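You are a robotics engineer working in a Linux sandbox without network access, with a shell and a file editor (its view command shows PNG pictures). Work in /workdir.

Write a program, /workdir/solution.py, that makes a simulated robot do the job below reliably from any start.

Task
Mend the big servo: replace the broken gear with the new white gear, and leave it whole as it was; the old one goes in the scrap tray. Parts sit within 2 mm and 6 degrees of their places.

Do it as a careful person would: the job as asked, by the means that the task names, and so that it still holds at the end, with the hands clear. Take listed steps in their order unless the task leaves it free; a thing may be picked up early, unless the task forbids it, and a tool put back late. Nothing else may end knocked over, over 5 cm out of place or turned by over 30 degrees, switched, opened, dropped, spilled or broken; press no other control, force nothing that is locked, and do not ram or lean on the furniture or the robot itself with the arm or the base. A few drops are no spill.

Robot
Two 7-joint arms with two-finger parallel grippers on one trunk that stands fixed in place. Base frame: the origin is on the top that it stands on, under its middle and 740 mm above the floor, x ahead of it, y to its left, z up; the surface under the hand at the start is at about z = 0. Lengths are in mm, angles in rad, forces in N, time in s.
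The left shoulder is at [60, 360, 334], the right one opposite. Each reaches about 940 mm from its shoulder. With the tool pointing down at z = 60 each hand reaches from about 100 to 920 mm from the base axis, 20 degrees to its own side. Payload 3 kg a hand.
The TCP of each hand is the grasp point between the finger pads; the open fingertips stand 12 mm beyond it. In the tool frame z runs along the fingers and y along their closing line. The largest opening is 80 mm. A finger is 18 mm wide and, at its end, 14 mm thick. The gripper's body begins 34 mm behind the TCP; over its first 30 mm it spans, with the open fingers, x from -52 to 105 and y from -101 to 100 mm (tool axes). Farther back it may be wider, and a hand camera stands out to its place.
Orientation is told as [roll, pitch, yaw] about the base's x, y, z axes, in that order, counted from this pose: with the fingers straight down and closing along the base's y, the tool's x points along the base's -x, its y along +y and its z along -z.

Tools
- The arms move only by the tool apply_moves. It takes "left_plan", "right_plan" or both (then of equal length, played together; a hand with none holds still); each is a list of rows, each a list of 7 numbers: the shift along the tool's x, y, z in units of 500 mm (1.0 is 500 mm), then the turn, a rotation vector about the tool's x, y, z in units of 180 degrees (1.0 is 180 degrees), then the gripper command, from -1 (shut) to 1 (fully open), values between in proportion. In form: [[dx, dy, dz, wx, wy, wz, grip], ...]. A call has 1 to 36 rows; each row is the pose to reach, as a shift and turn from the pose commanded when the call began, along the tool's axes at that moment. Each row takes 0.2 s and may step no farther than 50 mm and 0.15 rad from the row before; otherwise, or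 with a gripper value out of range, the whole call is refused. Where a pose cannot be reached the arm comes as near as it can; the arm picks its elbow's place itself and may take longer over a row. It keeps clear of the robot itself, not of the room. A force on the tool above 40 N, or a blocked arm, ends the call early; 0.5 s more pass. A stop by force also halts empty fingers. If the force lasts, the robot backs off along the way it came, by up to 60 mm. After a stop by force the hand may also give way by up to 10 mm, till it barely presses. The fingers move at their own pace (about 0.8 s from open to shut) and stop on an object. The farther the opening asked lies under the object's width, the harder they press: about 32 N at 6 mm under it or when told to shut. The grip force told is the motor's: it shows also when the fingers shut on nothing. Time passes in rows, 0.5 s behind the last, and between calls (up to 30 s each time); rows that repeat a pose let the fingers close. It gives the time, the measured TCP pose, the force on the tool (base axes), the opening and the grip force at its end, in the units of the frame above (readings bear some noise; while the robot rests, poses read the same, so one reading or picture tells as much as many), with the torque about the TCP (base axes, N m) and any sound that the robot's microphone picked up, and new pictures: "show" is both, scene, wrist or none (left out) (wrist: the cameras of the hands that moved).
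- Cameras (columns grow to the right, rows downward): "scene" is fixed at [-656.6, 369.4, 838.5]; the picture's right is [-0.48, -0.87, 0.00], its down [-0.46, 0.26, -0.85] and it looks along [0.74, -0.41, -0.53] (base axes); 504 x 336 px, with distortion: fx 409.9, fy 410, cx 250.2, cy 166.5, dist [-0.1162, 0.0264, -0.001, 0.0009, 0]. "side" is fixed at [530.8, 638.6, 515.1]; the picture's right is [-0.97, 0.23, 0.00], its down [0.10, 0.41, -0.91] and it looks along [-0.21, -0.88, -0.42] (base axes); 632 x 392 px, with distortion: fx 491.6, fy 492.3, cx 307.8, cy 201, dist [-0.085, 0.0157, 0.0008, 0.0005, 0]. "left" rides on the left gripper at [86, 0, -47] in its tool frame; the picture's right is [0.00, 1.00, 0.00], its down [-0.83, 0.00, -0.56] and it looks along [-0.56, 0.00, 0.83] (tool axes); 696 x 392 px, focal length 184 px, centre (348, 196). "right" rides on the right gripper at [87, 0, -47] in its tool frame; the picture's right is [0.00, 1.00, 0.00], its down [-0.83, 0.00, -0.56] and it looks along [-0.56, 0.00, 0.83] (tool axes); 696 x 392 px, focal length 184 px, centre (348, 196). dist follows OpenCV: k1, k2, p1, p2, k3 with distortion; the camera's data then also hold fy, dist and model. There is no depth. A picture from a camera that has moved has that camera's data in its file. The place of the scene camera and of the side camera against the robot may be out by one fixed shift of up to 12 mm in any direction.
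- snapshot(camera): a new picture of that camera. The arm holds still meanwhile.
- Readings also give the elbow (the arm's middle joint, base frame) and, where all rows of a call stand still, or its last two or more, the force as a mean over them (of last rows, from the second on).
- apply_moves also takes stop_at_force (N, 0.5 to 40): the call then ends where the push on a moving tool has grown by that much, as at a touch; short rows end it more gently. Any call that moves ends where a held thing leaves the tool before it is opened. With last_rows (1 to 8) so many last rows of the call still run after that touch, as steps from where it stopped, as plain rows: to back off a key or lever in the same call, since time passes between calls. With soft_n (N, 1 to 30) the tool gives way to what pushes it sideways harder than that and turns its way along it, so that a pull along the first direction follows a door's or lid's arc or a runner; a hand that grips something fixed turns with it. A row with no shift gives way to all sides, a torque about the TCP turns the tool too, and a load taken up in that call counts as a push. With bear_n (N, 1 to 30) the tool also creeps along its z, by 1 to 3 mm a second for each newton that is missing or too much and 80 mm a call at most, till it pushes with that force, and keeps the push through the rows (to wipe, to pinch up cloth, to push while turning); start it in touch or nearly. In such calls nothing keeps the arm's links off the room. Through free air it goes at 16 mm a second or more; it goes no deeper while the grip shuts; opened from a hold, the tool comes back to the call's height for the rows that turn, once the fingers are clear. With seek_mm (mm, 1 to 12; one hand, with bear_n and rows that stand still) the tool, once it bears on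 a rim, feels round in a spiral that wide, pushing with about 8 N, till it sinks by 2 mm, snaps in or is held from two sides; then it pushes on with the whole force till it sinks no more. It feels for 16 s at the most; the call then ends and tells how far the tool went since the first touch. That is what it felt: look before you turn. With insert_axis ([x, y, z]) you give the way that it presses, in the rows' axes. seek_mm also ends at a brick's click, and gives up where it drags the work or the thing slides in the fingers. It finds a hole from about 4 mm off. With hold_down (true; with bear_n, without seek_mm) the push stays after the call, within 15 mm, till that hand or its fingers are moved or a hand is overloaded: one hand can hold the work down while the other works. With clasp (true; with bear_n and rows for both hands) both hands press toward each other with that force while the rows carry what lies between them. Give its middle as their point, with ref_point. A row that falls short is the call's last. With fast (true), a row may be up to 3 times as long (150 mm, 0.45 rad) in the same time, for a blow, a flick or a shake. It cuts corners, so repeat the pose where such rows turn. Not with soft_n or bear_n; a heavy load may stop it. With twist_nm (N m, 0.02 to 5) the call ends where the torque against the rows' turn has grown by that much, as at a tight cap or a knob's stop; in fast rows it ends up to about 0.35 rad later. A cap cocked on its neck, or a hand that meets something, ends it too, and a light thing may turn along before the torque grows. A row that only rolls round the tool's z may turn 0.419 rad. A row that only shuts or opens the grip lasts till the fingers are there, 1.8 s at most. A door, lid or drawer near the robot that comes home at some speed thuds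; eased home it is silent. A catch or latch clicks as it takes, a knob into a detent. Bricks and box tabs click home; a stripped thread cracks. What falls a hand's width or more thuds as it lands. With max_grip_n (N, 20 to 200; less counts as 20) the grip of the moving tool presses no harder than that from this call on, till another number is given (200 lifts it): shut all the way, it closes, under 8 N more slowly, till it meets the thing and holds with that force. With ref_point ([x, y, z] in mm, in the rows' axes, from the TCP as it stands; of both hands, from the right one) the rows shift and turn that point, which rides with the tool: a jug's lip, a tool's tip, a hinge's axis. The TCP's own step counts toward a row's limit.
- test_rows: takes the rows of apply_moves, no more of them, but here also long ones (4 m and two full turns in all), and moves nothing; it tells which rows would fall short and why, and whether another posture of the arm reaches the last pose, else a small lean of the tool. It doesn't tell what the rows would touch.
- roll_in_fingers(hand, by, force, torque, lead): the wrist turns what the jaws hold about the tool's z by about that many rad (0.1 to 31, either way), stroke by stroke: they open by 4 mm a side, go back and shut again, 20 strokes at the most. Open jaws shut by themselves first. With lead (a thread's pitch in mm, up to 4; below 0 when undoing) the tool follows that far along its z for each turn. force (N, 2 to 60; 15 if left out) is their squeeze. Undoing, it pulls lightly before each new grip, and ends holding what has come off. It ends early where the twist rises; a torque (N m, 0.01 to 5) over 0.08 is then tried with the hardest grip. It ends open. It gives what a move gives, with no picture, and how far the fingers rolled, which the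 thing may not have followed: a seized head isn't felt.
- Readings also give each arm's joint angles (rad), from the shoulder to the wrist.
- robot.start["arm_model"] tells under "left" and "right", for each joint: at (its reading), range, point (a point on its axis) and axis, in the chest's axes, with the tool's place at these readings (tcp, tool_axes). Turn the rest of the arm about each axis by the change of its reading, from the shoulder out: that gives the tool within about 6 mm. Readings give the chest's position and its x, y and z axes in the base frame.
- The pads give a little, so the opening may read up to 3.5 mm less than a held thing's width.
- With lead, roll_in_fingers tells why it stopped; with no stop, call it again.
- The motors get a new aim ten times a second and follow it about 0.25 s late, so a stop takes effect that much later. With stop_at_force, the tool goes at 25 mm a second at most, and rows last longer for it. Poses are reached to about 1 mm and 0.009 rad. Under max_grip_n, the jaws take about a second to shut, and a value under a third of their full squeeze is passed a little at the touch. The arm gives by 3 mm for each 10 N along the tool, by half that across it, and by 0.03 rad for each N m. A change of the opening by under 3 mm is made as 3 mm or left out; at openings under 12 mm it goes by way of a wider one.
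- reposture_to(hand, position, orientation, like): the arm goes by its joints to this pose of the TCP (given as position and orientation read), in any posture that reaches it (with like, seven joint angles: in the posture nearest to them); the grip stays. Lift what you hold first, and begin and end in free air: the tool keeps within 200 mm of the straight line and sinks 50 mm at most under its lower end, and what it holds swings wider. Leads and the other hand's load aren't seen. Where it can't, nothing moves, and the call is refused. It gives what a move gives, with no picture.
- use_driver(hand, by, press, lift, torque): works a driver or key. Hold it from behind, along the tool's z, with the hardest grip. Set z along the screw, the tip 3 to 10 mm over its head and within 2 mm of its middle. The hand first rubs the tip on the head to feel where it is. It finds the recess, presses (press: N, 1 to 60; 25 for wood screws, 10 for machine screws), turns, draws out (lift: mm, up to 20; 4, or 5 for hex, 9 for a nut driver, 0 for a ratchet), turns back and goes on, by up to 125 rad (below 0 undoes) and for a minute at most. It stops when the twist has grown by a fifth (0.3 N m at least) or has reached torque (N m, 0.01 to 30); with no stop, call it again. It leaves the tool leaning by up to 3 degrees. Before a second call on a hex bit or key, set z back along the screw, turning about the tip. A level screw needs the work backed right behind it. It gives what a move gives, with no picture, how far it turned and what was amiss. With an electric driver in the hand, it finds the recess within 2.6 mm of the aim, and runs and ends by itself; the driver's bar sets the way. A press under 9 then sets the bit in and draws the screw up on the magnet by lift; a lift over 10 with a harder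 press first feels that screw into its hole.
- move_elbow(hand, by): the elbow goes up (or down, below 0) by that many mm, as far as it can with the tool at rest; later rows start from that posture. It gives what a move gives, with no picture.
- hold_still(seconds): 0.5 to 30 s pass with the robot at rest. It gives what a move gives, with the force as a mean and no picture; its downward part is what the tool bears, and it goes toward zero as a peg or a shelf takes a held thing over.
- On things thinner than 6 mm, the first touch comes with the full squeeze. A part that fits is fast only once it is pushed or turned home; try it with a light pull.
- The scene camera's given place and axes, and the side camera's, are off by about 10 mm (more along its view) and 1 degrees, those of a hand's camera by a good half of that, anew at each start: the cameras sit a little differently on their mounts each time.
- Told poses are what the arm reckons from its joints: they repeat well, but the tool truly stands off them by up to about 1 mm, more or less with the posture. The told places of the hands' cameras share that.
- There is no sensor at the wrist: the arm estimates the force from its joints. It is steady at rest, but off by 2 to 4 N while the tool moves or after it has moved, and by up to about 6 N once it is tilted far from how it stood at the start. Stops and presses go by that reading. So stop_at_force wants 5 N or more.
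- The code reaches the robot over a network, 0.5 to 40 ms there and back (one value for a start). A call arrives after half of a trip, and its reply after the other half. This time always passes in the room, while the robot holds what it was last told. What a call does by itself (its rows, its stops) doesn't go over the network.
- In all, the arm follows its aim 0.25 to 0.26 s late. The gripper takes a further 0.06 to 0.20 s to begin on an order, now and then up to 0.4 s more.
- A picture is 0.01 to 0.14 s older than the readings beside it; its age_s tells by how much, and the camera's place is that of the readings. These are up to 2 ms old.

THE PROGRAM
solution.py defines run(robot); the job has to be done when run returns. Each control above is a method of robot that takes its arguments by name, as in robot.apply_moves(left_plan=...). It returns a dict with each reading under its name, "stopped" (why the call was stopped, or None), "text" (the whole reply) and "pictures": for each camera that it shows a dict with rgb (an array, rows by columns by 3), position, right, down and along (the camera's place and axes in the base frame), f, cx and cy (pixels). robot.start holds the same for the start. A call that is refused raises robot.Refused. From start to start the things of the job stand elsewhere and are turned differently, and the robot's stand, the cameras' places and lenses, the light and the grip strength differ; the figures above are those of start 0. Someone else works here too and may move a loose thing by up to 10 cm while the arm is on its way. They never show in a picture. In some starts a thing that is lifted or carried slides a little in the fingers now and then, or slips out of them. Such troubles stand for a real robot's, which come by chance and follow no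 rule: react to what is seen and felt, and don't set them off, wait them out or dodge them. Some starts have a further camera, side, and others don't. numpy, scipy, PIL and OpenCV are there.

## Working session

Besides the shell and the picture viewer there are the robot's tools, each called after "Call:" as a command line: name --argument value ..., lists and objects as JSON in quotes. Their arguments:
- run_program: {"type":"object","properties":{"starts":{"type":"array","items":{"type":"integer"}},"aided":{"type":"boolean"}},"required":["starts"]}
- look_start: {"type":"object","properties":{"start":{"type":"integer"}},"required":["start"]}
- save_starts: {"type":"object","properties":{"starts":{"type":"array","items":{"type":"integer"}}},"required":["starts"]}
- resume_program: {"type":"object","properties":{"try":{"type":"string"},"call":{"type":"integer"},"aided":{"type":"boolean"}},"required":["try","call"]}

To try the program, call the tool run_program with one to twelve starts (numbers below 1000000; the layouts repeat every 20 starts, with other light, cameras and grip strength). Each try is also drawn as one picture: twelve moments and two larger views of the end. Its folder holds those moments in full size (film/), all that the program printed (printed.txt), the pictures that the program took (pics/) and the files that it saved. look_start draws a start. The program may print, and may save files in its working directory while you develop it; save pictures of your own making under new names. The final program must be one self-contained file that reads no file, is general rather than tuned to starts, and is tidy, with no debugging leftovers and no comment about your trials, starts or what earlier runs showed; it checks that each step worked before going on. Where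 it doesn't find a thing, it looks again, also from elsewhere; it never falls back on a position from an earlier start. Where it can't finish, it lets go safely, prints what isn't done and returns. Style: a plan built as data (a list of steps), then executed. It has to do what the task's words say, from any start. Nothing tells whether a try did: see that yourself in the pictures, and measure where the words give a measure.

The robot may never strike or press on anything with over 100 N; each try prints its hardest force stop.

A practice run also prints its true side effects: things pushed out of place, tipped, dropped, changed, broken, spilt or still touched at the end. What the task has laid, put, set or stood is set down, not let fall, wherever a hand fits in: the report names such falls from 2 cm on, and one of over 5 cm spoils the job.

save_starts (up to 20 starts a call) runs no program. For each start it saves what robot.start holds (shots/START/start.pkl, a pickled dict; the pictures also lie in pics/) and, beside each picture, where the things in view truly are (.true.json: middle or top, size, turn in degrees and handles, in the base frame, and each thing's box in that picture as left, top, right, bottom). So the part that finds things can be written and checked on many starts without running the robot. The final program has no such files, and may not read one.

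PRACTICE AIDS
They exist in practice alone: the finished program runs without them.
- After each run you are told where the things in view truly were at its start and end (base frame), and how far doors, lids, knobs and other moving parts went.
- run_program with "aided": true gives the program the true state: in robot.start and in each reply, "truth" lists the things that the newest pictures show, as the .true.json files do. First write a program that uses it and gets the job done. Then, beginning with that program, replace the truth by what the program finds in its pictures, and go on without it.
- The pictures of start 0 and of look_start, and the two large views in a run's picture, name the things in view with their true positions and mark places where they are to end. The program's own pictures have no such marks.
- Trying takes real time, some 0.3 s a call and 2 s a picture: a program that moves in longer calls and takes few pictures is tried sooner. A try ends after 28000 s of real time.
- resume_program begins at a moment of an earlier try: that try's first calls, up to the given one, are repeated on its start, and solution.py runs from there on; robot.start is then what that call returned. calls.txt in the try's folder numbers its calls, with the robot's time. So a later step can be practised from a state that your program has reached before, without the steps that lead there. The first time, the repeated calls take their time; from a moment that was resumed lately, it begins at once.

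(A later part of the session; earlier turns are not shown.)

```bash
cd /workdir && cat src/c_vision.py src/d_things.py
```

```text
# ---------------------------------------------------------------- seeing

COMPASS = rings(1.0, 0)[:, :2]


def balanced(rgb):
    """The picture with the colour of its largest plain area, the table, made grey."""
    pixels = rgb[::6, ::6].reshape(-1, 3).astype(float)
    pixels = pixels[pixels.sum(1) > 90]
    shares = pixels / pixels.sum(1, keepdims=True)
    cast = np.median(shares, 0)
    for spread in (0.03, 0.015):
        cast = shares[np.abs(shares - cast).max(1) < spread].mean(0)
    return np.maximum(rgb / (3 * cast), 1).astype(np.float32)


@dataclass(frozen=True)
class Tint:
    hue: float          # degrees
    spread: float
    saturation: float   # the least that counts

    def strength(self, rgb, zoom=1):
        """How strongly each pixel shows the colour; 0 where it does not."""
        smooth = cv2.GaussianBlur(rgb, (0, 0), 0.4 * zoom)
        hue, saturation, value = cv2.split(cv2.cvtColor(smooth + 1, cv2.COLOR_RGB2HSV))
        match = np.clip(2 - 2 * np.abs((hue - self.hue + 180) % 360 - 180) / self.spread, 0, 1)
        return np.where(saturation * match > self.saturation, saturation * value * match, 0).astype(np.float32)


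RED, ORANGE = Tint(-8, 22, 0.2), Tint(20, 12, 0.4)


@dataclass(frozen=True)
class Mark:
    """Round edges about a part's pin hole."""
    height: float
    radii: tuple        # below 0 where the inside is the darker side
    blur: float
    clear: float = 0.9  # how much of these edges shows in a good view


class View:
    """A picture of a hand's camera, with what is needed to relate it to the room."""

    def __init__(self, picture, hand):
        self.rgb, self.hand = balanced(picture["rgb"]), hand
        self.told_place = np.array(picture["position"], float)
        self.told_axes = np.array([picture["right"], picture["down"], picture["along"]], float).T
        self.focal, self.centre = picture["f"], np.array([picture["cx"], picture["cy"]], float)
        self.size = np.array(self.rgb.shape[1::-1])

    def camera(self):
        mount = self.hand.mount
        return self.told_place + self.told_axes @ mount[:3], self.told_axes @ turn(*mount[3:])

    def project(self, points):
        place, axes = self.camera()
        seen = (points - place) @ axes
        return self.centre + self.focal * seen[..., :2] / np.maximum(seen[..., 2:], 1e-3)

    def in_line(self, point, z):
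        """The point at height z that lies in line with the given one."""
        place = self.camera()[0]
        return point + (place - point) * (z - point[..., 2:]) / (place[2] - point[..., 2:])

    def sample(self, points):
        """The colours at a grid of points; black outside the picture."""
        pixels = self.project(points).astype(np.float32)
        return cv2.remap(self.rgb, pixels[..., 0], pixels[..., 1], cv2.INTER_LINEAR)

    def lightness(self, points, weights):
        return np.log((self.sample(points) @ weights).clip(0) + 25)

    def mark_scores(self, grid, mark, weights):
        """How well, up to about 1, the edges round each point of a level grid follow a mark."""
        pitch = grid[1, 0, 0] - grid[0, 0, 0]
        blur = mark.blur / pitch
        shown = cv2.erode((self.sample(grid).min(-1) > 0).astype(np.uint8), np.ones((2 * round(2 * blur) + 3,) * 2))
        slopes = np.array(np.gradient(cv2.GaussianBlur(self.lightness(grid, weights), (0, 0), blur), pitch))
        slopes *= shown / (np.linalg.norm(slopes, axis=0) + 0.025)
        size = math.ceil(np.abs(mark.radii).max() / pitch + 2 * blur)
        offsets = np.mgrid[-size:size + 1, -size:size + 1]
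        distance = np.linalg.norm(offsets, axis=0)
        bands = [np.sign(radius) * np.exp(-((distance - abs(radius) / pitch) / blur) ** 2) for radius in mark.radii]
        kernels = -offsets / distance.clip(1) * np.mean([band / abs(band.sum()) for band in bands], 0) / mark.clear
        return sum(cv2.filter2D(slope, -1, kernel, borderType=cv2.BORDER_CONSTANT)
                   for slope, kernel in zip(slopes, kernels))

    def find_mark(self, mark, weights, near, reach):
        """The middle of a mark within reach of a point, and its score."""
        grid = grid_round(near, reach + np.abs(mark.radii).max() + 3, 0.25)
        return peak(self.mark_scores(grid, mark, weights) * (np.linalg.norm(grid - near, axis=-1) < reach), grid)

    def sketch(self, solids, middle, pitch):
        """The edges of some solids as they would show on a level grid round a point, weighed to add up to 1."""
        outlines = [(self.in_line(solid, middle[Z]) - middle)[:, 1::-1] / pitch
                    for solid in sorted(solids, key=lambda solid: -np.linalg.norm(solid.mean(0) - self.camera()[0]))]
        size = math.ceil(np.abs(np.vstack(outlines)).max()) + 4
        image = np.zeros((2 * size + 1,) * 2, np.float32)
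        for shade, corners in enumerate(outlines, 1):
            cv2.fillConvexPoly(image, cv2.convexHull((corners + size).round().astype(np.int32)), shade)
        edges = edge_directions(image, 0.2)
        return edges / np.linalg.norm(edges, axis=0).sum()

    def outline(self, points, tint, slack):
        """How far the patch of a colour near these points extends in each direction; NaN where it is cut off."""
        expected = self.project(points)
        low = np.clip(expected.min(0) - slack, 0, self.size).astype(int)
        high = np.clip(expected.max(0) + slack, 0, self.size).astype(int)
        if (high - low).min() < 8:
            return None
        zoom = 3
        crop = cv2.resize(self.rgb[low[1]:high[1], low[0]:high[0]], None, fx=zoom, fy=zoom,
                          interpolation=cv2.INTER_CUBIC)
        strength = tint.strength(crop, zoom)
        mask = strength > 0.45 * cv2.dilate(strength, np.ones((4 * zoom + 1,) * 2))
        mask = cv2.morphologyEx(mask.astype(np.uint8), cv2.MORPH_OPEN, np.ones((2 * zoom - 1,) * 2))
        edges = cv2.findContours(mask, cv2.RETR_EXTERNAL, cv2.CHAIN_APPROX_NONE)[0]
        area = cv2.contourArea(cv2.convexHull(expected.astype(np.float32))) * zoom ** 2
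        edges = [(edge[:, 0] + 0.5) / zoom - 0.5 + low for edge in edges if cv2.contourArea(edge) > 0.3 * area]
        if not edges:
            return None
        edge = min(edges, key=lambda e: np.linalg.norm(e.mean(0) - expected.mean(0)))
        extent = edge @ COMPASS.T
        farthest = edge[extent.argmax(0)]
        whole = (farthest > low + 1).all(1) & (farthest < high - 2).all(1)
        return np.where(whole, extent.max(0), np.nan) if whole.mean() > 0.4 else None

    def misfit(self, points, outline):
        return ((self.project(points) @ COMPASS.T).max(0) - outline)[~np.isnan(outline)]


def edge_directions(image, faint):
    """The directions of an image's edges, doubled so that it does not matter which side is the lighter one."""
    x, y = np.gradient(cv2.GaussianBlur(image, (0, 0), 1.0))
    return np.array([x * x - y * y, 2 * x * y]) / (x * x + y * y + faint ** 2)


def peak(scores, grid):
    """Where on a grid the scores are highest, to a fraction of its pitch, and how high."""
    i, j = np.unravel_index(scores.argmax(), scores.shape)
    near = np.s_[max(i - 3, 0):i + 4, max(j - 3, 0):j + 4]
    weights = np.exp(25 * (scores[near] / max(scores[i, j], 1e-6) - 1).clip(-5))
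    return np.average(grid[near], (0, 1), weights), scores[i, j]


def crossing(views, points):
    """Where the lines of sight through some points meet, and by how much they miss."""
    rows, targets = [0.01 * np.eye(3)], [0.01 * points[0]]
    for view, point in zip(views, points):
        sight = point - view.camera()[0]
        rows.append(np.eye(3) - np.outer(sight, sight) / (sight @ sight))
        targets.append(rows[-1] @ point)
    point, miss, *_ = np.linalg.lstsq(np.vstack(rows), np.concatenate(targets), rcond=None)
    return point, math.sqrt(miss.sum())


def sightings(views, shape, pose, tint, slack):
    """The views that show a patch of this colour near a shape, each with its outline."""
    found = [(view, view.outline(placed(shape, pose), tint, slack)) for view in views]
    return [(view, outline) for view, outline in found if outline is not None]


def fit_pose(seen, shape, guess, free):
    """The pose in which a shape fills the sighted outlines best, and the pixels that are left over."""
    pose = guess.copy()

    def misfit(values):
        pose[list(free)] = values[1:]
        points = placed(shape, pose)
        return np.concatenate([view.misfit(points, outline) + values[0] for view, outline in seen]
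                              + [values[:1]])

    best = least_squares(misfit, np.r_[0.0, guess[list(free)]], loss="soft_l1", f_scale=0.4, x_scale="jac").x
    return pose, float(np.abs(misfit(best)).mean())


def fit_mount(hand, seen, shape, guess):
    """Set the camera's mount so that all sightings agree on one upright shape; gives its pose and the misfit."""
    pose = guess.copy()

    def misfit(values):
        hand.mount, pose[:2] = values[:6], values[6:8]
        points = placed(shape, pose)
        leash = values[:6] / [15, 15, 25, 0.015, 0.015, 0.015]
        return np.concatenate([view.misfit(points, outline) + values[8] for view, outline in seen]
                              + [leash, values[8:]])

    best = least_squares(misfit, np.r_[hand.mount, guess[:2], 0.0], loss="soft_l1", f_scale=0.4, x_scale="jac").x
    return pose, float(np.abs(misfit(best)).mean())


CELL = 2.0
TABLE = lattice(np.arange(20, 640, CELL), np.arange(-480, 440, CELL), 0).reshape(310, 460, 3)


def patches(mask, least, most):
    """The patches of a mask over TABLE that have a fitting area, largest first, each as its points."""
    _, labels, stats, _ = cv2.connectedComponentsWithStats(mask.astype(np.uint8))
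    areas = stats[:, cv2.CC_STAT_AREA] * CELL ** 2
    order = [i for i in np.argsort(-areas) if i > 0 and least < areas[i] < most]
    return [TABLE[labels == i] for i in order]


def box_round(points):
    """The level pose of the smallest rectangle round some points, its x along the longer side."""
    (x, y), (a, b), angle = cv2.minAreaRect(points[:, :2].astype(np.float32))
    return level_pose(x, y, yaw=math.radians(angle if a > b else angle + 90))


def mean_over(views, feature, z=0.0):
    """A feature of the colours at height z over TABLE, averaged over the views, less its usual value."""
    colours = [view.sample(TABLE + z * UP) for view in views]
    shown = [cv2.erode((c.sum(-1) > 0).astype(np.uint8), np.ones((3, 3))) for c in colours]
    total, count = sum(feature(c) * s for c, s in zip(colours, shown)), sum(shown)
    mean = total / np.maximum(count, 1)
    return np.where(count > 0, mean - np.median(mean[count > 0]), 0).astype(np.float32)


def find_edges(image, depth, yaws, least):
    """The level pose at which a figure's edges step up most in an image over TABLE, or None.

    depth(x, y) tells how far a point lies inside the figure."""
    offsets = grid_round(np.zeros(3), 220, CELL)[..., :2]
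    best_score, best = least, None
    for yaw in yaws:
        inside = depth(*np.moveaxis(offsets @ turn(z=yaw)[:2, :2], -1, 0))
        kernel = inside * np.exp(-(inside / 4) ** 2)
        kernel = np.where(kernel > 0, kernel / kernel.clip(min=0).sum(), -kernel / kernel.clip(max=0).sum())
        scores = cv2.filter2D(image, -1, kernel, borderType=cv2.BORDER_CONSTANT)
        point, score = peak(scores[30:-30], TABLE[30:-30])
        if score > best_score:
            best_score, best = score, level_pose(*point, yaw=yaw)
    return best


def bare_reach(views):
    """How far plain, empty table extends round each point of TABLE."""
    reaches = []
    for view in views:
        colours = view.sample(TABLE)
        light = cv2.GaussianBlur(np.log(colours + 15), (0, 0), 1.5)
        plain = (np.linalg.norm(np.gradient(light, axis=(0, 1)), axis=0).max(-1) < 0.04) \
            & (np.ptp(light, axis=-1) < 0.16) & (colours.min(-1) > 0)
        reaches.append(CELL * cv2.distanceTransform(plain.astype(np.uint8), cv2.DIST_L2, 3))
    return np.max(reaches, 0)


def find_leaflet(views):
    """The foot of the leaning leaflet, x pointing away: a long step from the table to the paper."""
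    light = mean_over(views, lambda rgb: np.log(rgb.mean(-1) + 10))
    return find_edges(light, lambda x, y: np.where(np.abs(y) < LEAFLET_WIDTH / 2, x, 0),
                      np.radians(np.arange(-40, 41, 1.0)), 0.15)


def find_mat(views):
    def greenness(rgb):
        return np.clip((rgb @ [-0.5, 1, -0.5]) / (rgb.mean(-1) + 10), -0.02, 0.1)

    return find_edges(mean_over(views, greenness, MAT_TOP),
                      lambda x, y: np.minimum(MAT_SIZE[0] / 2 - np.abs(x), MAT_SIZE[1] / 2 - np.abs(y)),
                      np.radians(np.arange(-90, 90, 1.5)), 0.03)


# ---------------------------------------------------------------- the things

PIN_TOP, SHAFT_TOP, MIDDLE_PIN = 70.5, 86.0, 19.0
LEAFLET_WIDTH, LEAFLET_HEIGHT = 420.0, 265.0
MAT_SIZE, MAT_TOP = (160.0, 150.0), 6.0
TRAY_FLOOR_SIZE, TRAY_FLOOR = (88.0, 68.0), 4.0
CLUTTER_HEIGHT = 32.0   # allowed for other things that lie on the table

# Shapes, as points. The servo and its parts are reckoned from their pin holes, x toward the servo's far end.
TO_MIDDLE = np.array([17.0, 0.0, 0.0])
DISC = rings(17, 4, 10)
GEAR = np.vstack([rings(12.8, 0, 4, count=24), rings(6, 10, count=12)])
OUTPUT_GEAR = np.vstack([rings(12.8, 0, 5, count=24), rings(9, 11, count=12), rings(4, 24, count=8)])
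COVER = np.vstack([slab(64, 32, 29), slab(84, 28, 11)]) + TO_MIDDLE
CASE = np.vstack([np.vstack([slab(122, 64, 10), slab(88, 36, 28), slab(64, 32, 48)]) + TO_MIDDLE,
                  GEAR + [MIDDLE_PIN, 0, 48], lattice((0, MIDDLE_PIN), 0, PIN_TOP)])
TRAY = np.vstack([rounded(100, 80, 8, 20), rounded(92, 72, 6, 0)])
TRAY_WALL = np.vstack([frame(100, 80, 20), frame(90, 70, 12)])
MAT = np.vstack([frame(*MAT_SIZE, MAT_TOP)] + [np.vstack([rings(7, 14, count=16), 19 * UP]) + post
                                               for post in lattice((-56.5, 0, 56.5), (-50, 0, 50), 0)])
LEAFLET = np.array([[x, y, np.interp(x, (0, 130, 150, 205), (0, LEAFLET_HEIGHT + 3, LEAFLET_HEIGHT + 3, 0))]
                    for x in np.arange(0, 206, 5) for y in np.linspace(-0.52, 0.52, 32) * LEAFLET_WIDTH])
ROBOT = np.vstack([rings(70, 50, count=24)] + [rings(95, 50, count=24) + [45, y, 0] for y in (-360, 360)])

# The same as solids, for telling how a part lies that has fallen over.
OUTPUT_SOLIDS = (rings(1.6, -0.2), rings(12.5, 0), rings(12.5, 0, 5), rings(9, 7, 13), rings(4, 13, 24),
                 *(rings(12.7, 0, 5, count=28)[[i, i + 1, i + 28, i + 29]] for i in range(0, 28, 2)))
COVER_SOLIDS = (lattice((-32, 32), (-16, 16), 0, 29), lattice((-30, 30), (-14, 14), 0),
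                lattice((-42, -32), (-14, 14), 8, 11), lattice((32, 42), (-14, 14), 8, 11))

# Weights of red, green and blue that make a part stand out.
GREYNESS, WHITENESS, COOLNESS, WARMTH, REDNESS, BLUENESS = np.array(
    [[0.33, 0.34, 0.33], [0, 0.3, 0.7], [-0.5, 0.5, 1], [1, 0.3, -0.6], [1, -1.6, 0.6], [-1.5, 0, 1.5]])
RIM, SMEARED_RIM, PIN_HOLE = Mark(3, (12.8,), 0.9), Mark(3, (13,), 0.6), Mark(10, (-1.9,), 0.5)
BEARING = Mark(11, (-5.5, 6.6, -7.8, 9), 0.4, 0.46)

# Light and dark points that tell how a part is turned.
DISC_HOLES = np.vstack([rings(radius, 10, count=8) for radius in (10.5, 14)])
DISC_PATTERN = DISC_HOLES @ turn(z=math.pi / 8), DISC_HOLES
COVER_PATTERN = tuple(lattice(np.arange(10, 46, 1.5), np.outer((-1, 1), ys), 29) for ys in ((14, 15.3), (16.7, 18)))


@dataclass(frozen=True)
class Grip:
    width: float        # between the jaws
    height: float       # of the tool's point over the underside
    along: float = 0.0
    skew: float = 0.0   # from across the part


PINION, WHEEL, UPTURNED_WHEEL = Grip(10.5, 17.1), Grip(24.5, 10.0), Grip(24.5, 14.0)
COVER_GRIPS = Grip(31.4, 24, 17), Grip(31.4, 24, -3), Grip(31.4, 24, 37), Grip(63.4, 28, 17, math.pi / 2)


@dataclass(frozen=True)
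class Fall:
    """A way in which a part may lie turned over about its x, and how it is rolled back."""
    tilt: float
    height: float       # of its underside's middle
    strokes: tuple = () # that roll it back, the better one first


# Strokes, as y and z of the fingertips' hind edge from where they first touch a part's top.
WHEEL_STROKE = np.array([(-16, 24.5), (-13, 26), (16, 26)])
SIDE_STROKE = np.array([(-15, 32), (-5, 34), (5, 33.5), (14, 30), (21, 25), (43, 25)])
RIM_STROKE = np.array([(9, 29), (20, 27.5), (28, 22.5), (34, 16), (55, 16), (89, 24)])  # with room for the next one
OUTPUT_FALLS = Fall(0, 0), Fall(2.04, 13.5, (WHEEL_STROKE,))
COVER_FALLS = (Fall(0, 0), Fall(math.pi / 2, 16, (SIDE_STROKE, SIDE_STROKE * [-1, 1] - [31, 0])),
               Fall(math.pi, 29, (RIM_STROKE, RIM_STROKE * [-1, 1])))


@dataclass(eq=False)
class Part:
    name: str
    shape: np.ndarray
    weights: np.ndarray
    marks: tuple            # the wide one first, the exact one last
    grip: Grip
    seat: float             # height of its underside on the servo
    entry: float = PIN_TOP  # height of its underside at which it meets its pin or shaft
    pin: float = 0.0        # along the servo
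    snaps: bool = False
    other_grips: tuple = () # for where the usual one has no room
    boxy: bool = False      # can only be held square to its sides
    pattern: tuple = None
    underside: tuple = None     # marks that show only when it lies upside down
    solids: tuple = ()
    falls: tuple = ()
    seated: bool = True
    upturned: bool = False
    home: np.ndarray = None
    pose: np.ndarray = None

    @property
    def tilted(self):
        return self.pose[[TILT_X, TILT_Y]].any()

    @property
    def askew(self):
        """Whether it has fallen on the servo, where it may lie tipped."""
        return self.pose[Z] > 40 and (self.pose != self.home).any()


def make_parts():
    return {part.name: part for part in (
        Part("disc", DISC, REDNESS, (Mark(7, (17,), 0.9), Mark(10, (-1.2,), 0.5)), Grip(33, 14), 79, SHAFT_TOP,
             snaps=True, pattern=DISC_PATTERN, underside=(Mark(3, (17,), 0.9), Mark(10, (-4.1, 7), 0.4))),
        Part("cover", COVER, BLUENESS, (Mark(29, (-5.4,), 0.7),), COVER_GRIPS[0], 48, SHAFT_TOP,
             snaps=True, other_grips=COVER_GRIPS[1:], boxy=True, pattern=COVER_PATTERN,
             solids=COVER_SOLIDS, falls=COVER_FALLS),
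        Part("output gear", OUTPUT_GEAR, GREYNESS, (BEARING,), Grip(8.3, 25), 62,
             solids=OUTPUT_SOLIDS, falls=OUTPUT_FALLS),
        Part("brass gear", GEAR, WARMTH, (RIM, PIN_HOLE), PINION, 57.5, pin=MIDDLE_PIN),
        Part("broken gear", GEAR, COOLNESS, (SMEARED_RIM, PIN_HOLE), PINION, 53),
        Part("white gear", GEAR, WHITENESS, (RIM, PIN_HOLE), PINION, 53, seated=False))}


def heading(views, part, pose):
    """The yaw at which a part's pattern shows best; of those that look alike, the one nearest to the pose's."""
    span = 180 if part.boxy else 22.5
    yaws = pose[YAW] + np.radians(np.arange(-span, span, 0.5))
    light, dark = (np.array([points @ turn(z=yaw).T for yaw in yaws]) + pose[:3] for points in part.pattern)
    contrast = sum((view.lightness(light, part.weights) - view.lightness(dark, part.weights)).mean(1) for view in views)
    return peak(contrast[:, None], yaws[:, None, None])[0][0]


def likeliest(view, part, middle, reach, ruled_out):
    """The level pose round a point, and at its height, that looks most like a part, and its score."""
    grid = grid_round(middle, reach, 0.6)
    scores = [view.mark_scores(grid + mark.height * UP, mark, part.weights) for mark in part.marks]
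    scores = np.mean(scores[:1] + [cv2.dilate(score, np.ones((11, 11))) for score in scores[1:]], 0)
    top = part.marks[-1].height
    for point in ruled_out:
        scores[np.linalg.norm(grid + top * UP - view.in_line(point, middle[Z] + top), axis=-1) < 8] = 0
    point, score = peak(scores, grid)
    return score, level_pose(*point, yaw=part.pose[YAW])


def likeliest_fall(views, part, foot):
    """The score, pose and fall that best explain the edges close to a point on the table."""
    size, fits = np.ptp(part.shape[:, X]), []
    pitch = math.sqrt(size) / 6.4
    for fall in part.falls:
        middle = foot + fall.height * UP
        grid = grid_round(middle, pitch * round(1.8 * size / pitch), pitch)
        inner = (np.abs(grid - middle) < 0.7 * size).all(-1)
        edges = [edge_directions(view.lightness(grid, part.weights), 0.015) for view in views]
        for yaw in np.linspace(0, 2 * math.pi, round(6 * math.sqrt(size)), endpoint=False):
            pose = np.r_[middle, fall.tilt * math.cos(yaw), fall.tilt * math.sin(yaw), yaw]
            solids = [placed(solid, pose) for solid in part.solids]
            scores = sum(cv2.filter2D(seen, -1, drawn, borderType=cv2.BORDER_CONSTANT) / len(views)
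                         for view, both in zip(views, edges)
                         for seen, drawn in zip(both, view.sketch(solids, middle, pitch)))
            pose[:3], score = peak(scores * inner, grid)
            fits.append((score, pose, fall))
    return max(fits, key=lambda fit: fit[0])


def middles_of(views, marks, weights, guess):
    """The middle of each mark, from close views; none if one of them does not show near the guess."""
    near, reach, middles = [guess[:3] + marks[0].height * UP] * len(views), 10.0, []
    for mark in marks:
        tries = [[view.find_mark(mark, weights, view.in_line(point, guess[Z] + mark.height + lift), reach)
                  for view, point in zip(views, near)] for lift in (0, 7, -7)]
        found = max(tries, key=lambda found: min(score for _, score in found))
        near, reach = [point for point, _ in found], 7.0
        middle, miss = crossing(views, near)
        if min(score for _, score in found) < 0.55 or miss > 1.5:
            return []
        middles.append(middle)
    return middles


def measure(views, part, guess):
    """The pose of a part from close views and whether it lies upside down, or None if it is not near the guess."""
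    underside = middles_of(views, part.underside, part.weights, guess) if part.underside else []
    middles = underside or middles_of(views, part.marks, part.weights, guess)
    if not middles or middles[-1][Z] < part.marks[-1].height - 6:
        return None
    pose, upturned = level_pose(0, 0, yaw=guess[YAW]), bool(underside)
    if part.grip is PINION:
        x, y, z = (middles[1] - middles[0]) / (PIN_HOLE.height - RIM.height)
        upturned = z < 0.5
        if math.hypot(x, y) > 0.17 and not upturned:
            pose[[TILT_X, TILT_Y]] = -y, x
    pose[:3] = middles[-1] - axes_of(pose)[:, 2] * part.marks[-1].height
    if part.pattern:
        pose[YAW] = heading(views, part, pose)
    return pose, upturned


def clearance(points, aim, opening, hold=None):
    """The least distance between some points and the hand, with what it holds and all that lies behind it."""
    jaw = opening / 2
    blocks = [(-9, 9, jaw, jaw + 14, FINGERTIP), (-12, 12, jaw, jaw + 28, -8),
              (-52, 52, -101, 101, -34), (0, 105, -35, 35, -34)]
    if hold is not None:
        blocks.append(hold.block)
    x, y, z = ((points - aim[0]) @ aim[1]).T
    y = np.abs(y)
    least = 1000.0
    for back, front, inner, outer, end in blocks:
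        gaps = np.array([np.maximum(back - x, x - front), np.maximum(inner - y, y - outer), z - end])
        least = np.min(np.linalg.norm(gaps.clip(min=0), axis=0) + gaps.max(0).clip(max=0), initial=least)
    return least


class Hold:
    """How a part sits between the jaws; a tilted one comes level when it is set down."""

    def __init__(self, part, grip, hand):
        self.part, self.grip = part, grip
        self.early = 0.0    # by how much it met something too soon when it was last let down
        self.lean, self.height = math.asin(hand.aim[1][Z, X]), hand.position[Z] - part.pose[Z] + 10 * part.askew
        self.makeshift = grip is not part.grip or part.upturned or part.askew or abs(self.lean) > 0.1   # to move it
        yaw, quarter = part.pose[YAW] - yaw_of(hand.axes), math.pi / 2
        self.axes = pointing(0, self.lean).T @ turn(z=round(yaw / quarter) * quarter if part.boxy else yaw)
        self.offset = (part.pose[:3] - hand.position) @ hand.axes
        self.offset[Y] = -grip.along * self.axes[Y, X]
        x, y, _ = np.abs(part.shape @ self.axes.T + self.offset).max(0)
        self.block = -x, x, -y, y, self.offset[Z] + (6 if self.makeshift else 0)

    def aim_for(self, pose):
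        axes = axes_of(pose) @ self.axes.T
        return pose[:3] - axes @ self.offset, axes

    def pose_at(self, aim):
        x, y, _ = aim[1] @ self.axes[:, 0]
        return level_pose(*aim[0] + aim[1] @ self.offset, yaw=math.atan2(y, x))
```

```bash
cd /workdir && sed -n 1,330p src/e_job.py
```

```text
# ---------------------------------------------------------------- the job

OVERVIEW_HEIGHT = LEAFLET_HEIGHT + FINGERTIP + 15
OVERVIEWS = [(400, -130, math.pi / 2), (300, -30, 0.0), (250, 90, 0.0), (290, 200, math.pi / 2)]    # x, y, yaw
OVERVIEW_SHIFTS = [(0, 0), (-30, 35), (25, -25)]     # for looking again from elsewhere
OTHER = {"left": "right", "right": "left"}
HOVER = 35.0        # over a grip; this clears any loose part
LOW_CARRY = 135.0   # a height of the tool that lifts any part over the servo
OVER_FALLEN = 50.0  # a height of the tool that clears a lost part, however it lies
PRELOAD = 3.0       # how far the fingers are told to go into what they roll
CLOSE = (95, 120, 150)  # heights of the camera for a close look

# Looks at the disc that fix the camera's mount: turn of the wrist, and where the disc lies in the tool's axes.
MOUNT_LOOKS = [(0, (65, 0, 80)), (0, (45, 45, 35)), (1.0, (70, -30, 45)), (1.0, (0, 0, 28)), (0, (0, 0, 28)),
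               (0, (45, -45, 35)), (-1.2, (0, 0, 28)), (-1.2, (70, 30, 45)), (0, (87, 0, 45))]
SWINGS = (0, 0.5, -0.5, 1.0, -1.0, 1.6, -1.6, 2.1, -2.1, 2.6, -2.6, math.pi)
FEELS = ((0, 0), (0.9, 0), (-0.9, 0), (0, 0.9), (0, -0.9), (1.9, 0), (-1.9, 0))    # round a pin, along and across
LEANS = (0.45, -0.25, 0.7)
LOOKS = ((0, 0.2), (0.45, 0.1), (0.2, -0.2), (0.45, -0.3), (0, 0.6))    # lean of the tool, slant of the line of sight


class Job:
    def __init__(self, robot):
        self.hands = {side: Hand(robot, side) for side in ("right", "left")}
        self.hand = self.hands["right"]
        self.parts = make_parts()
        self.fixed = {"robot": ROBOT}
        self.servo = self.tray = self.mat = self.leaflet = self.bare = self.working_yaw = None
        self.hold = None
        self.shifts = itertools.cycle(OVERVIEW_SHIFTS)

    # -------- getting about

    def others(self, *parts):
        """All but the given parts, as far as it is known where they lie."""
        return [other for other in self.parts.values() if other.pose is not None and other not in parts]

    def obstacles(self, but=None):
        lying = self.others(but, self.hold and self.hold.part)
        return np.vstack([*self.fixed.values(), *(placed(part.shape, part.pose) for part in lying)])

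    def room(self, points, aim):
        return clearance(points, aim, self.hand.opening, self.hold)

    def route(self, *stops):
        """Aims from the hand by way of some stops to the last one, no higher than they have to be to clear things."""
        hand, points = self.hand, self.obstacles()
        start, goal = hand.aim, stops[-1]
        lowest = min(start[0][Z], goal[0][Z])
        stops = [(np.r_[position[:2], lowest], axes) for position, axes in (start, *stops)]
        aims = stops[:1] + [aim for leg in itertools.pairwise(stops) for aim in hand.path(*leg, 25.0)]
        needs = np.array([next((lift for lift in range(0, 300, 8) if self.room(points, raised(aim, lift)) > ROOM), 300)
                          for aim in aims], float)
        needs = np.maximum(needs, np.maximum(np.r_[needs[1:], 0], np.r_[0, needs[:-1]]))
        needs[[0, -1]] = np.maximum(needs[[0, -1]], [start[0][Z] - lowest, goal[0][Z] - lowest])
        index = np.arange(len(aims))
        aims = [raised(aim, (needs - 25 * np.abs(index - i)).max()) for i, aim in enumerate(aims)]
        return hand.path(start, aims[0], 25.0) + aims[1:] + hand.path(aims[-1], goal, 25.0)

    def routes(self, goal):
        """The direct route, after one nearer the shoulder if that keeps a load lower; then one that turns the hand
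        over the servo, where it has room."""
        direct = self.route(goal)
        if self.hold and top_of(direct) > LOW_CARRY:
            nearer = self.route(*(self.hand.drawn_in(direct[len(direct) * i // 10]) for i in (3, 7)), goal)
            if top_of(nearer) < top_of(direct) - 20:
                yield nearer
        yield direct
        if self.servo is not None:
            middle = self.servo[:3] + [30, 30, 0]
            yield self.route(*((middle, pointing(yaw_of(aim[1]))) for aim in (self.hand.aim, goal)), goal)

    def way(self, *goals):
        """A route that the arm can follow to the first goal and on through the others, or None."""
        hand = self.hand
        if not all(hand.comfortable(goal) for goal in goals):
            return None
        onward = [aim for leg in itertools.pairwise(goals) for aim in hand.path(*leg, 25.0)]
        leaflet = self.fixed.get("leaflet", ())
        return next((aims for aims in self.routes(goals[0]) if hand.reaches(aims + onward, leaflet)), None)

    def can_sink_to(self, aim):
        return self.way(raised(aim, HOVER), aim) is not None

    def go(self, goal):
        arrived = self.hand.travel(self.way(goal) or list(self.routes(goal))[-1])
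        self.check_hold()
        if not arrived:
            raise Setback(f"the {self.hand.side} hand was stopped on its way")

    def use(self, side):
        if self.hand.side != side:
            self.rest()
            self.hand = self.hands[side]

    def rest(self):
        self.go(self.hand.resting)

    def natural_yaw(self, part, pose):
        """The yaw at which the right hand takes a part that lies so, to put it back turned as it was."""
        return self.working_yaw + pose[YAW] - part.home[YAW]

    # -------- learning the bench

    def survey(self):
        for hand in self.hands.values():
            hand.mount = np.zeros(6)
            hand.rise(max(0, OVERVIEW_HEIGHT - hand.aim[0][Z]))
        self.hand = self.hands["left"]
        self.use("right")
        shift = np.array([*next(self.shifts), OVERVIEW_HEIGHT])
        views = [self.look_from((shift + [x, y, 0], pointing(yaw))) for x, y, yaw in OVERVIEWS]
        self.find_servo(views)
        self.learn_mount(views)
        self.mat, self.bare = find_mat(views), bare_reach(views)
        if self.mat is None or not self.find_tray(views):
            raise Setback("the mat or the tray is not in sight")
        self.fixed["mat"] = placed(MAT, self.mat)
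        self.fixed["clutter"] = self.clutter(views)

    def in_the_open(self, points, shadow=0.0):
        """Which points of the table are not behind the leaflet, nor in a shadow that widens behind it."""
        x, y, _ = np.moveaxis((points - self.leaflet[:3]) @ axes_of(self.leaflet), -1, 0)
        return (x < -4) | (np.abs(y) > LEAFLET_WIDTH / 2 + shadow * x)

    def place_leaflet(self, views):
        self.leaflet = find_leaflet(views)
        if self.leaflet is None:
            raise Setback("the leaflet is not in sight")
        self.fixed["leaflet"] = placed(LEAFLET, self.leaflet)

    def tinted(self, view, tint, least, most):
        return patches((tint.strength(view.sample(TABLE)) > 0) & self.in_the_open(TABLE, 1.2), least, most)[:1]

    def find_servo(self, views):
        disc = self.parts["disc"]
        self.place_leaflet(views)
        spots = [view.in_line(patch.mean(0), disc.seat + 8) for view in views
                 for patch in self.tinted(view, RED, 900, 3500)]
        if len(spots) < 2:
            raise Setback("the servo is not in sight")
        guess = level_pose(*np.median(spots, 0)[:2], disc.seat)
        self.place_servo(views, fit_mount(self.hand, sightings(views, DISC, guess, RED, 25), DISC, guess)[0])
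        self.place_leaflet(views)

    def place_servo(self, views, disc_pose):
        disc, cover = self.parts["disc"], self.parts["cover"]
        x, y = disc_pose[:2]
        self.servo = level_pose(x, y, yaw=heading(views, cover, level_pose(x, y, cover.seat)))
        self.fixed["servo"], self.working_yaw = placed(CASE, self.servo), self.hand.across(self.servo)
        for part in self.parts.values():
            part.home = level_pose(*placed(np.array([part.pin, 0, part.seat]), self.servo), self.servo[YAW])
            if part is disc:
                part.home[YAW] = heading(views, disc, part.home)
            if part.seated:
                part.pose = part.home

    def learn_mount(self, overviews):
        hand, pose = self.hand, self.parts["disc"].pose
        seen, views, misfit = sightings(overviews, DISC, pose, RED, 25), [], math.inf
        for swing, offset in MOUNT_LOOKS:
            axes = pointing(self.working_yaw + swing)
            goal = pose[:3] + 10 * UP - axes @ offset, axes
            if self.room(self.obstacles(), goal) > ROOM and self.way(goal):
                views.append(self.look_from(goal))
                seen += sightings(views[-1:], DISC, pose, RED, 35)
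                pose, misfit = fit_mount(hand, seen, DISC, pose)
        if len(views) < 3 or len(seen) < 5 or misfit > 1:
            raise Setback("the camera does not get a clear sight of the disc")
        self.place_servo(views, pose)

    def find_tray(self, views):
        found = [patch for view in views for patch in self.tinted(view, ORANGE, 4000, 16000)]
        guess = box_round(max(found, key=len)) if found else None
        seen = sightings(views, TRAY, guess, ORANGE, 15) if found else []
        if seen:
            self.tray = min((fit_pose(seen, TRAY, guess + level_pose(0, 0, yaw=yaw), (X, Y, YAW))
                             for yaw in (0, math.pi / 2)), key=lambda fit: fit[1])[0]
            self.fixed["tray"] = placed(TRAY_WALL, self.tray)
        return bool(seen)

    def clutter(self, views):
        """Points over whatever else stands on the table, and over its unmapped end."""
        known = cKDTree(np.vstack([points[:, :2] for name, points in self.fixed.items() if name != "clutter"]))
        shown = sum(view.sample(TABLE).min(-1) > 0 for view in views) > 2
        strange = shown & (self.bare == 0) & self.in_the_open(TABLE, 0.8) & (known.query(TABLE[..., :2])[0] > 40)
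        strange = cv2.dilate(strange.astype(np.uint8), np.ones((15, 15))) > 0
        beyond = lattice(TABLE[::8, 0, X], TABLE[0, -1, Y] + np.arange(0, 120, 16), 0)
        return np.vstack([TABLE[::5, ::5][strange[::5, ::5]], beyond]) + CLUTTER_HEIGHT * UP

    def find_new(self, name):
        part = self.parts[name]
        part.pose = level_pose(*self.mat[:2], MAT_TOP, part.home[YAW])
        self.locate(part, expected=False)

    # -------- finding parts

    def look_from(self, aim):
        self.go(aim)
        return self.hand.look()

    def look_down(self, point, yaw, heights, shifts=(0,), lowest=0.0):
        """Views from over a point, shifted sideways; none if the hand cannot get there."""
        points = np.vstack([self.obstacles(), ROBOT + 300 * UP])
        for (lean, slant), height, swing in itertools.product(LOOKS, heights, SWINGS):
            axes = pointing(yaw + swing, lean)
            camera = point + turn(z=yaw + swing) @ [-slant * height, 0, height]
            goals = [(camera + axes @ ([0, shift * height, 0] - CAMERA), axes) for shift in shifts]
            if all(goal[0][Z] > lowest and self.room(points, goal) > ROOM for goal in goals) and self.way(*goals):
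                try:
                    return [self.look_from(goal) for goal in goals]
                except Setback:
                    if self.hand.reply["stopped"]:
                        raise
                    self.recover()  # the arm only fell short; another aim may do
        return []

    def inspect(self, part, guess, swing=0.0):
        """Look closely where a part may lie. True if it is there; its pose is then known."""
        for _ in range(2):
            top = guess[:3] + part.marks[-1].height * UP
            views = self.look_down(top, self.natural_yaw(part, guess) + swing, CLOSE, (-0.22, 0.22))
            found = views and measure(views, part, guess)
            if not found or any(np.linalg.norm(other.pose[:3] - found[0][:3]) < 12
                                for other in self.others(part) if not other.seated):
                return False
            part.pose, part.upturned = found
            if not part.tilted:     # it cannot lie deeper than what bears it
                part.pose[Z] = max(part.pose[Z], MAT_TOP * within(part.pose[:3], self.mat, MAT_SIZE) - 0.3)
            if np.linalg.norm(part.pose[:3] - guess[:3]) < 7:
                break
            guess = part.pose
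        return True

    def sits(self, part):
        """Whether a part shows on its pin, turned as it was."""
        mark = part.marks[0]
        middle = part.home[:3] + mark.height * UP
        views = self.look_down(middle, self.working_yaw, CLOSE)
        if not views or (part.pattern and abs(wrap(heading(views, part, part.home) - part.home[YAW])) > 0.08):
            return False
        point, score = views[0].find_mark(mark, part.weights, middle, 6)
        return score > 0.5 and np.linalg.norm(point - middle) < 2

    def search(self, part, reach, swing):
        """Look over the table further and further round where a part was last. True once it is found."""
        last = part.pose[:3] * [1, 1, 0]
        ruled_out = [other.pose[:3] + other.marks[-1].height * UP for other in self.others(part)]
        places = grid_round(last, reach, 70).reshape(-1, 3)
        places = places[(places == places.clip(TABLE[0, 0], TABLE[-1, -1])).all(1) & self.in_the_open(places, 1.2)]
        for place in sorted(places, key=lambda place: np.linalg.norm(place - last)):
            for view in self.look_down(place, self.working_yaw + swing, (110, 150, 180, 210), lowest=OVER_FALLEN):
                areas = [(place + z * UP, 160) for z in (0, MAT_TOP + 2)]
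                if np.linalg.norm(place[:2] - self.servo[:2]) < 130:
                    areas += [(self.servo[:3] + z * UP, 75) for z in range(24, 90, 8)]
                score, guess = max((likeliest(view, part, *area, ruled_out) for area in areas), key=lambda fit: fit[0])
                scrapped = part.name == "white gear" and within(guess[:3], self.tray, TRAY_FLOOR_SIZE)
                if score > 0.65 and self.in_the_open(guess[:3]) and not scrapped:
                    if self.inspect(part, guess, swing):
                        return True
                    ruled_out.append(guess[:3] + part.marks[-1].height * UP)
        return False

    def fall_fits(self, part, point, reach):
        """Scores, poses and falls of a part round a point, the best first."""
        foot = np.r_[point[:2], MAT_TOP * within(point, self.mat, MAT_SIZE)]
        views = [view for swing in (0, 1.5) for view in
                 self.look_down(foot + 14 * UP, self.working_yaw + swing, CLOSE, (-0.22, 0.22), OVER_FALLEN)]
        feet = grid_round(foot, reach, 1.37 * np.ptp(part.shape[:, X])).reshape(-1, 3) if views else []
        return sorted((likeliest_fall(views, part, foot) for foot in feet), key=lambda fit: -fit[0])

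    def choose_stroke(self, part, pose, fall):
        """The aims at which one of the hands, then in use, can roll a fallen part back; None if neither can."""
        points = np.vstack([self.obstacles(but=part), ROBOT + 300 * UP])
        foot = level_pose(*pose[:2], pose[Z] - fall.height, pose[YAW])
        for stroke in fall.strokes:
            options = []
            for lean, skew in itertools.product((0, 0.25, -0.25), np.radians(range(0, 360, 30))):
                axes, half = pointing(pose[YAW] + skew, lean), 9 * abs(math.sin(skew)) + 14 * abs(math.cos(skew))
                ahead = math.copysign(half, stroke[-1, 0] - stroke[0, 0])
                aims = [backed((placed(np.array([0, y + ahead, z]), foot), axes), FINGERTIP) for y, z in stroke]
                room = min(clearance(points, aim, 0) for aim in aims)
                if room > PRELOAD:
                    options.append((200 * abs(lean) + 10 * abs(math.cos(skew)) - min(room, 40), aims))
            for side, (_, aims) in itertools.product(self.hands, sorted(options, key=lambda option: option[0])):
                self.use(side)
                if self.way(raised(aims[0], HOVER), *aims, raised(aims[-1], HOVER)):
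                    return aims
        return None

    def roll(self, part, aims):
        """Press the shut fingers on a fallen part and draw them along, so that it tips over."""
        hand, first = self.hand, aims[0][0]
        self.go(raised(aims[0], HOVER))
        hand.set_jaws(0)
        if hand.move(raised(aims[0], 10), 5.0, stop_at_force=10) and hand.settle(raised(aims[0], 8)) \
                and abs(hand.lower(first[Z] - 7) - 7) < 4.5:
            shift = hand.aim[0] - first - PRELOAD * UP
            for point, axes in aims:
                if not hand.move((point + shift, axes), 2.0, stop_at_force=25):
                    break
        hand.rise(HOVER)
        part.pose = level_pose(*aims[1][0][:2], yaw=part.pose[YAW])

    def stand_up(self, part):
        """Roll a part back on its foot if it has fallen over near where it was last. True once it is seen to stand."""
        for _ in range(6 if part.falls else 0):
            guesses = self.fall_fits(part, part.pose[:3], 70)[:3]
            fits = sorted((fit for _, guess, _ in guesses for fit in self.fall_fits(part, guess[:3], 0)),
                          key=lambda fit: -fit[0])
            fallen = [(pose, fall) for score, pose, fall in fits if score > 0.24 and fall.strokes]
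            aims = fallen and self.choose_stroke(part, *fallen[0])
            if aims:
                self.roll(part, aims)
            self.use("right")
            self.hand.set_jaws(WIDEST)
            if not aims or self.search(part, 0, 0.0):
                return bool(aims)
        return False

    def locate(self, part, expected=True):
        """Find a loose part: back on its pin, where it was last, near that place, or farther off from another side."""
        self.use("right")
        self.hand.set_jaws(WIDEST)
        if np.linalg.norm(part.pose[:2] - part.home[:2]) < 40 and self.sits(part):
            part.pose, part.seated = part.home, True
        elif not ((expected and self.inspect(part, part.pose)) or self.search(part, 140, 0.0)
                  or self.stand_up(part) or self.search(part, 280, -math.pi / 2)):
            raise Trouble(f"the {part.name} is not to be found")
```

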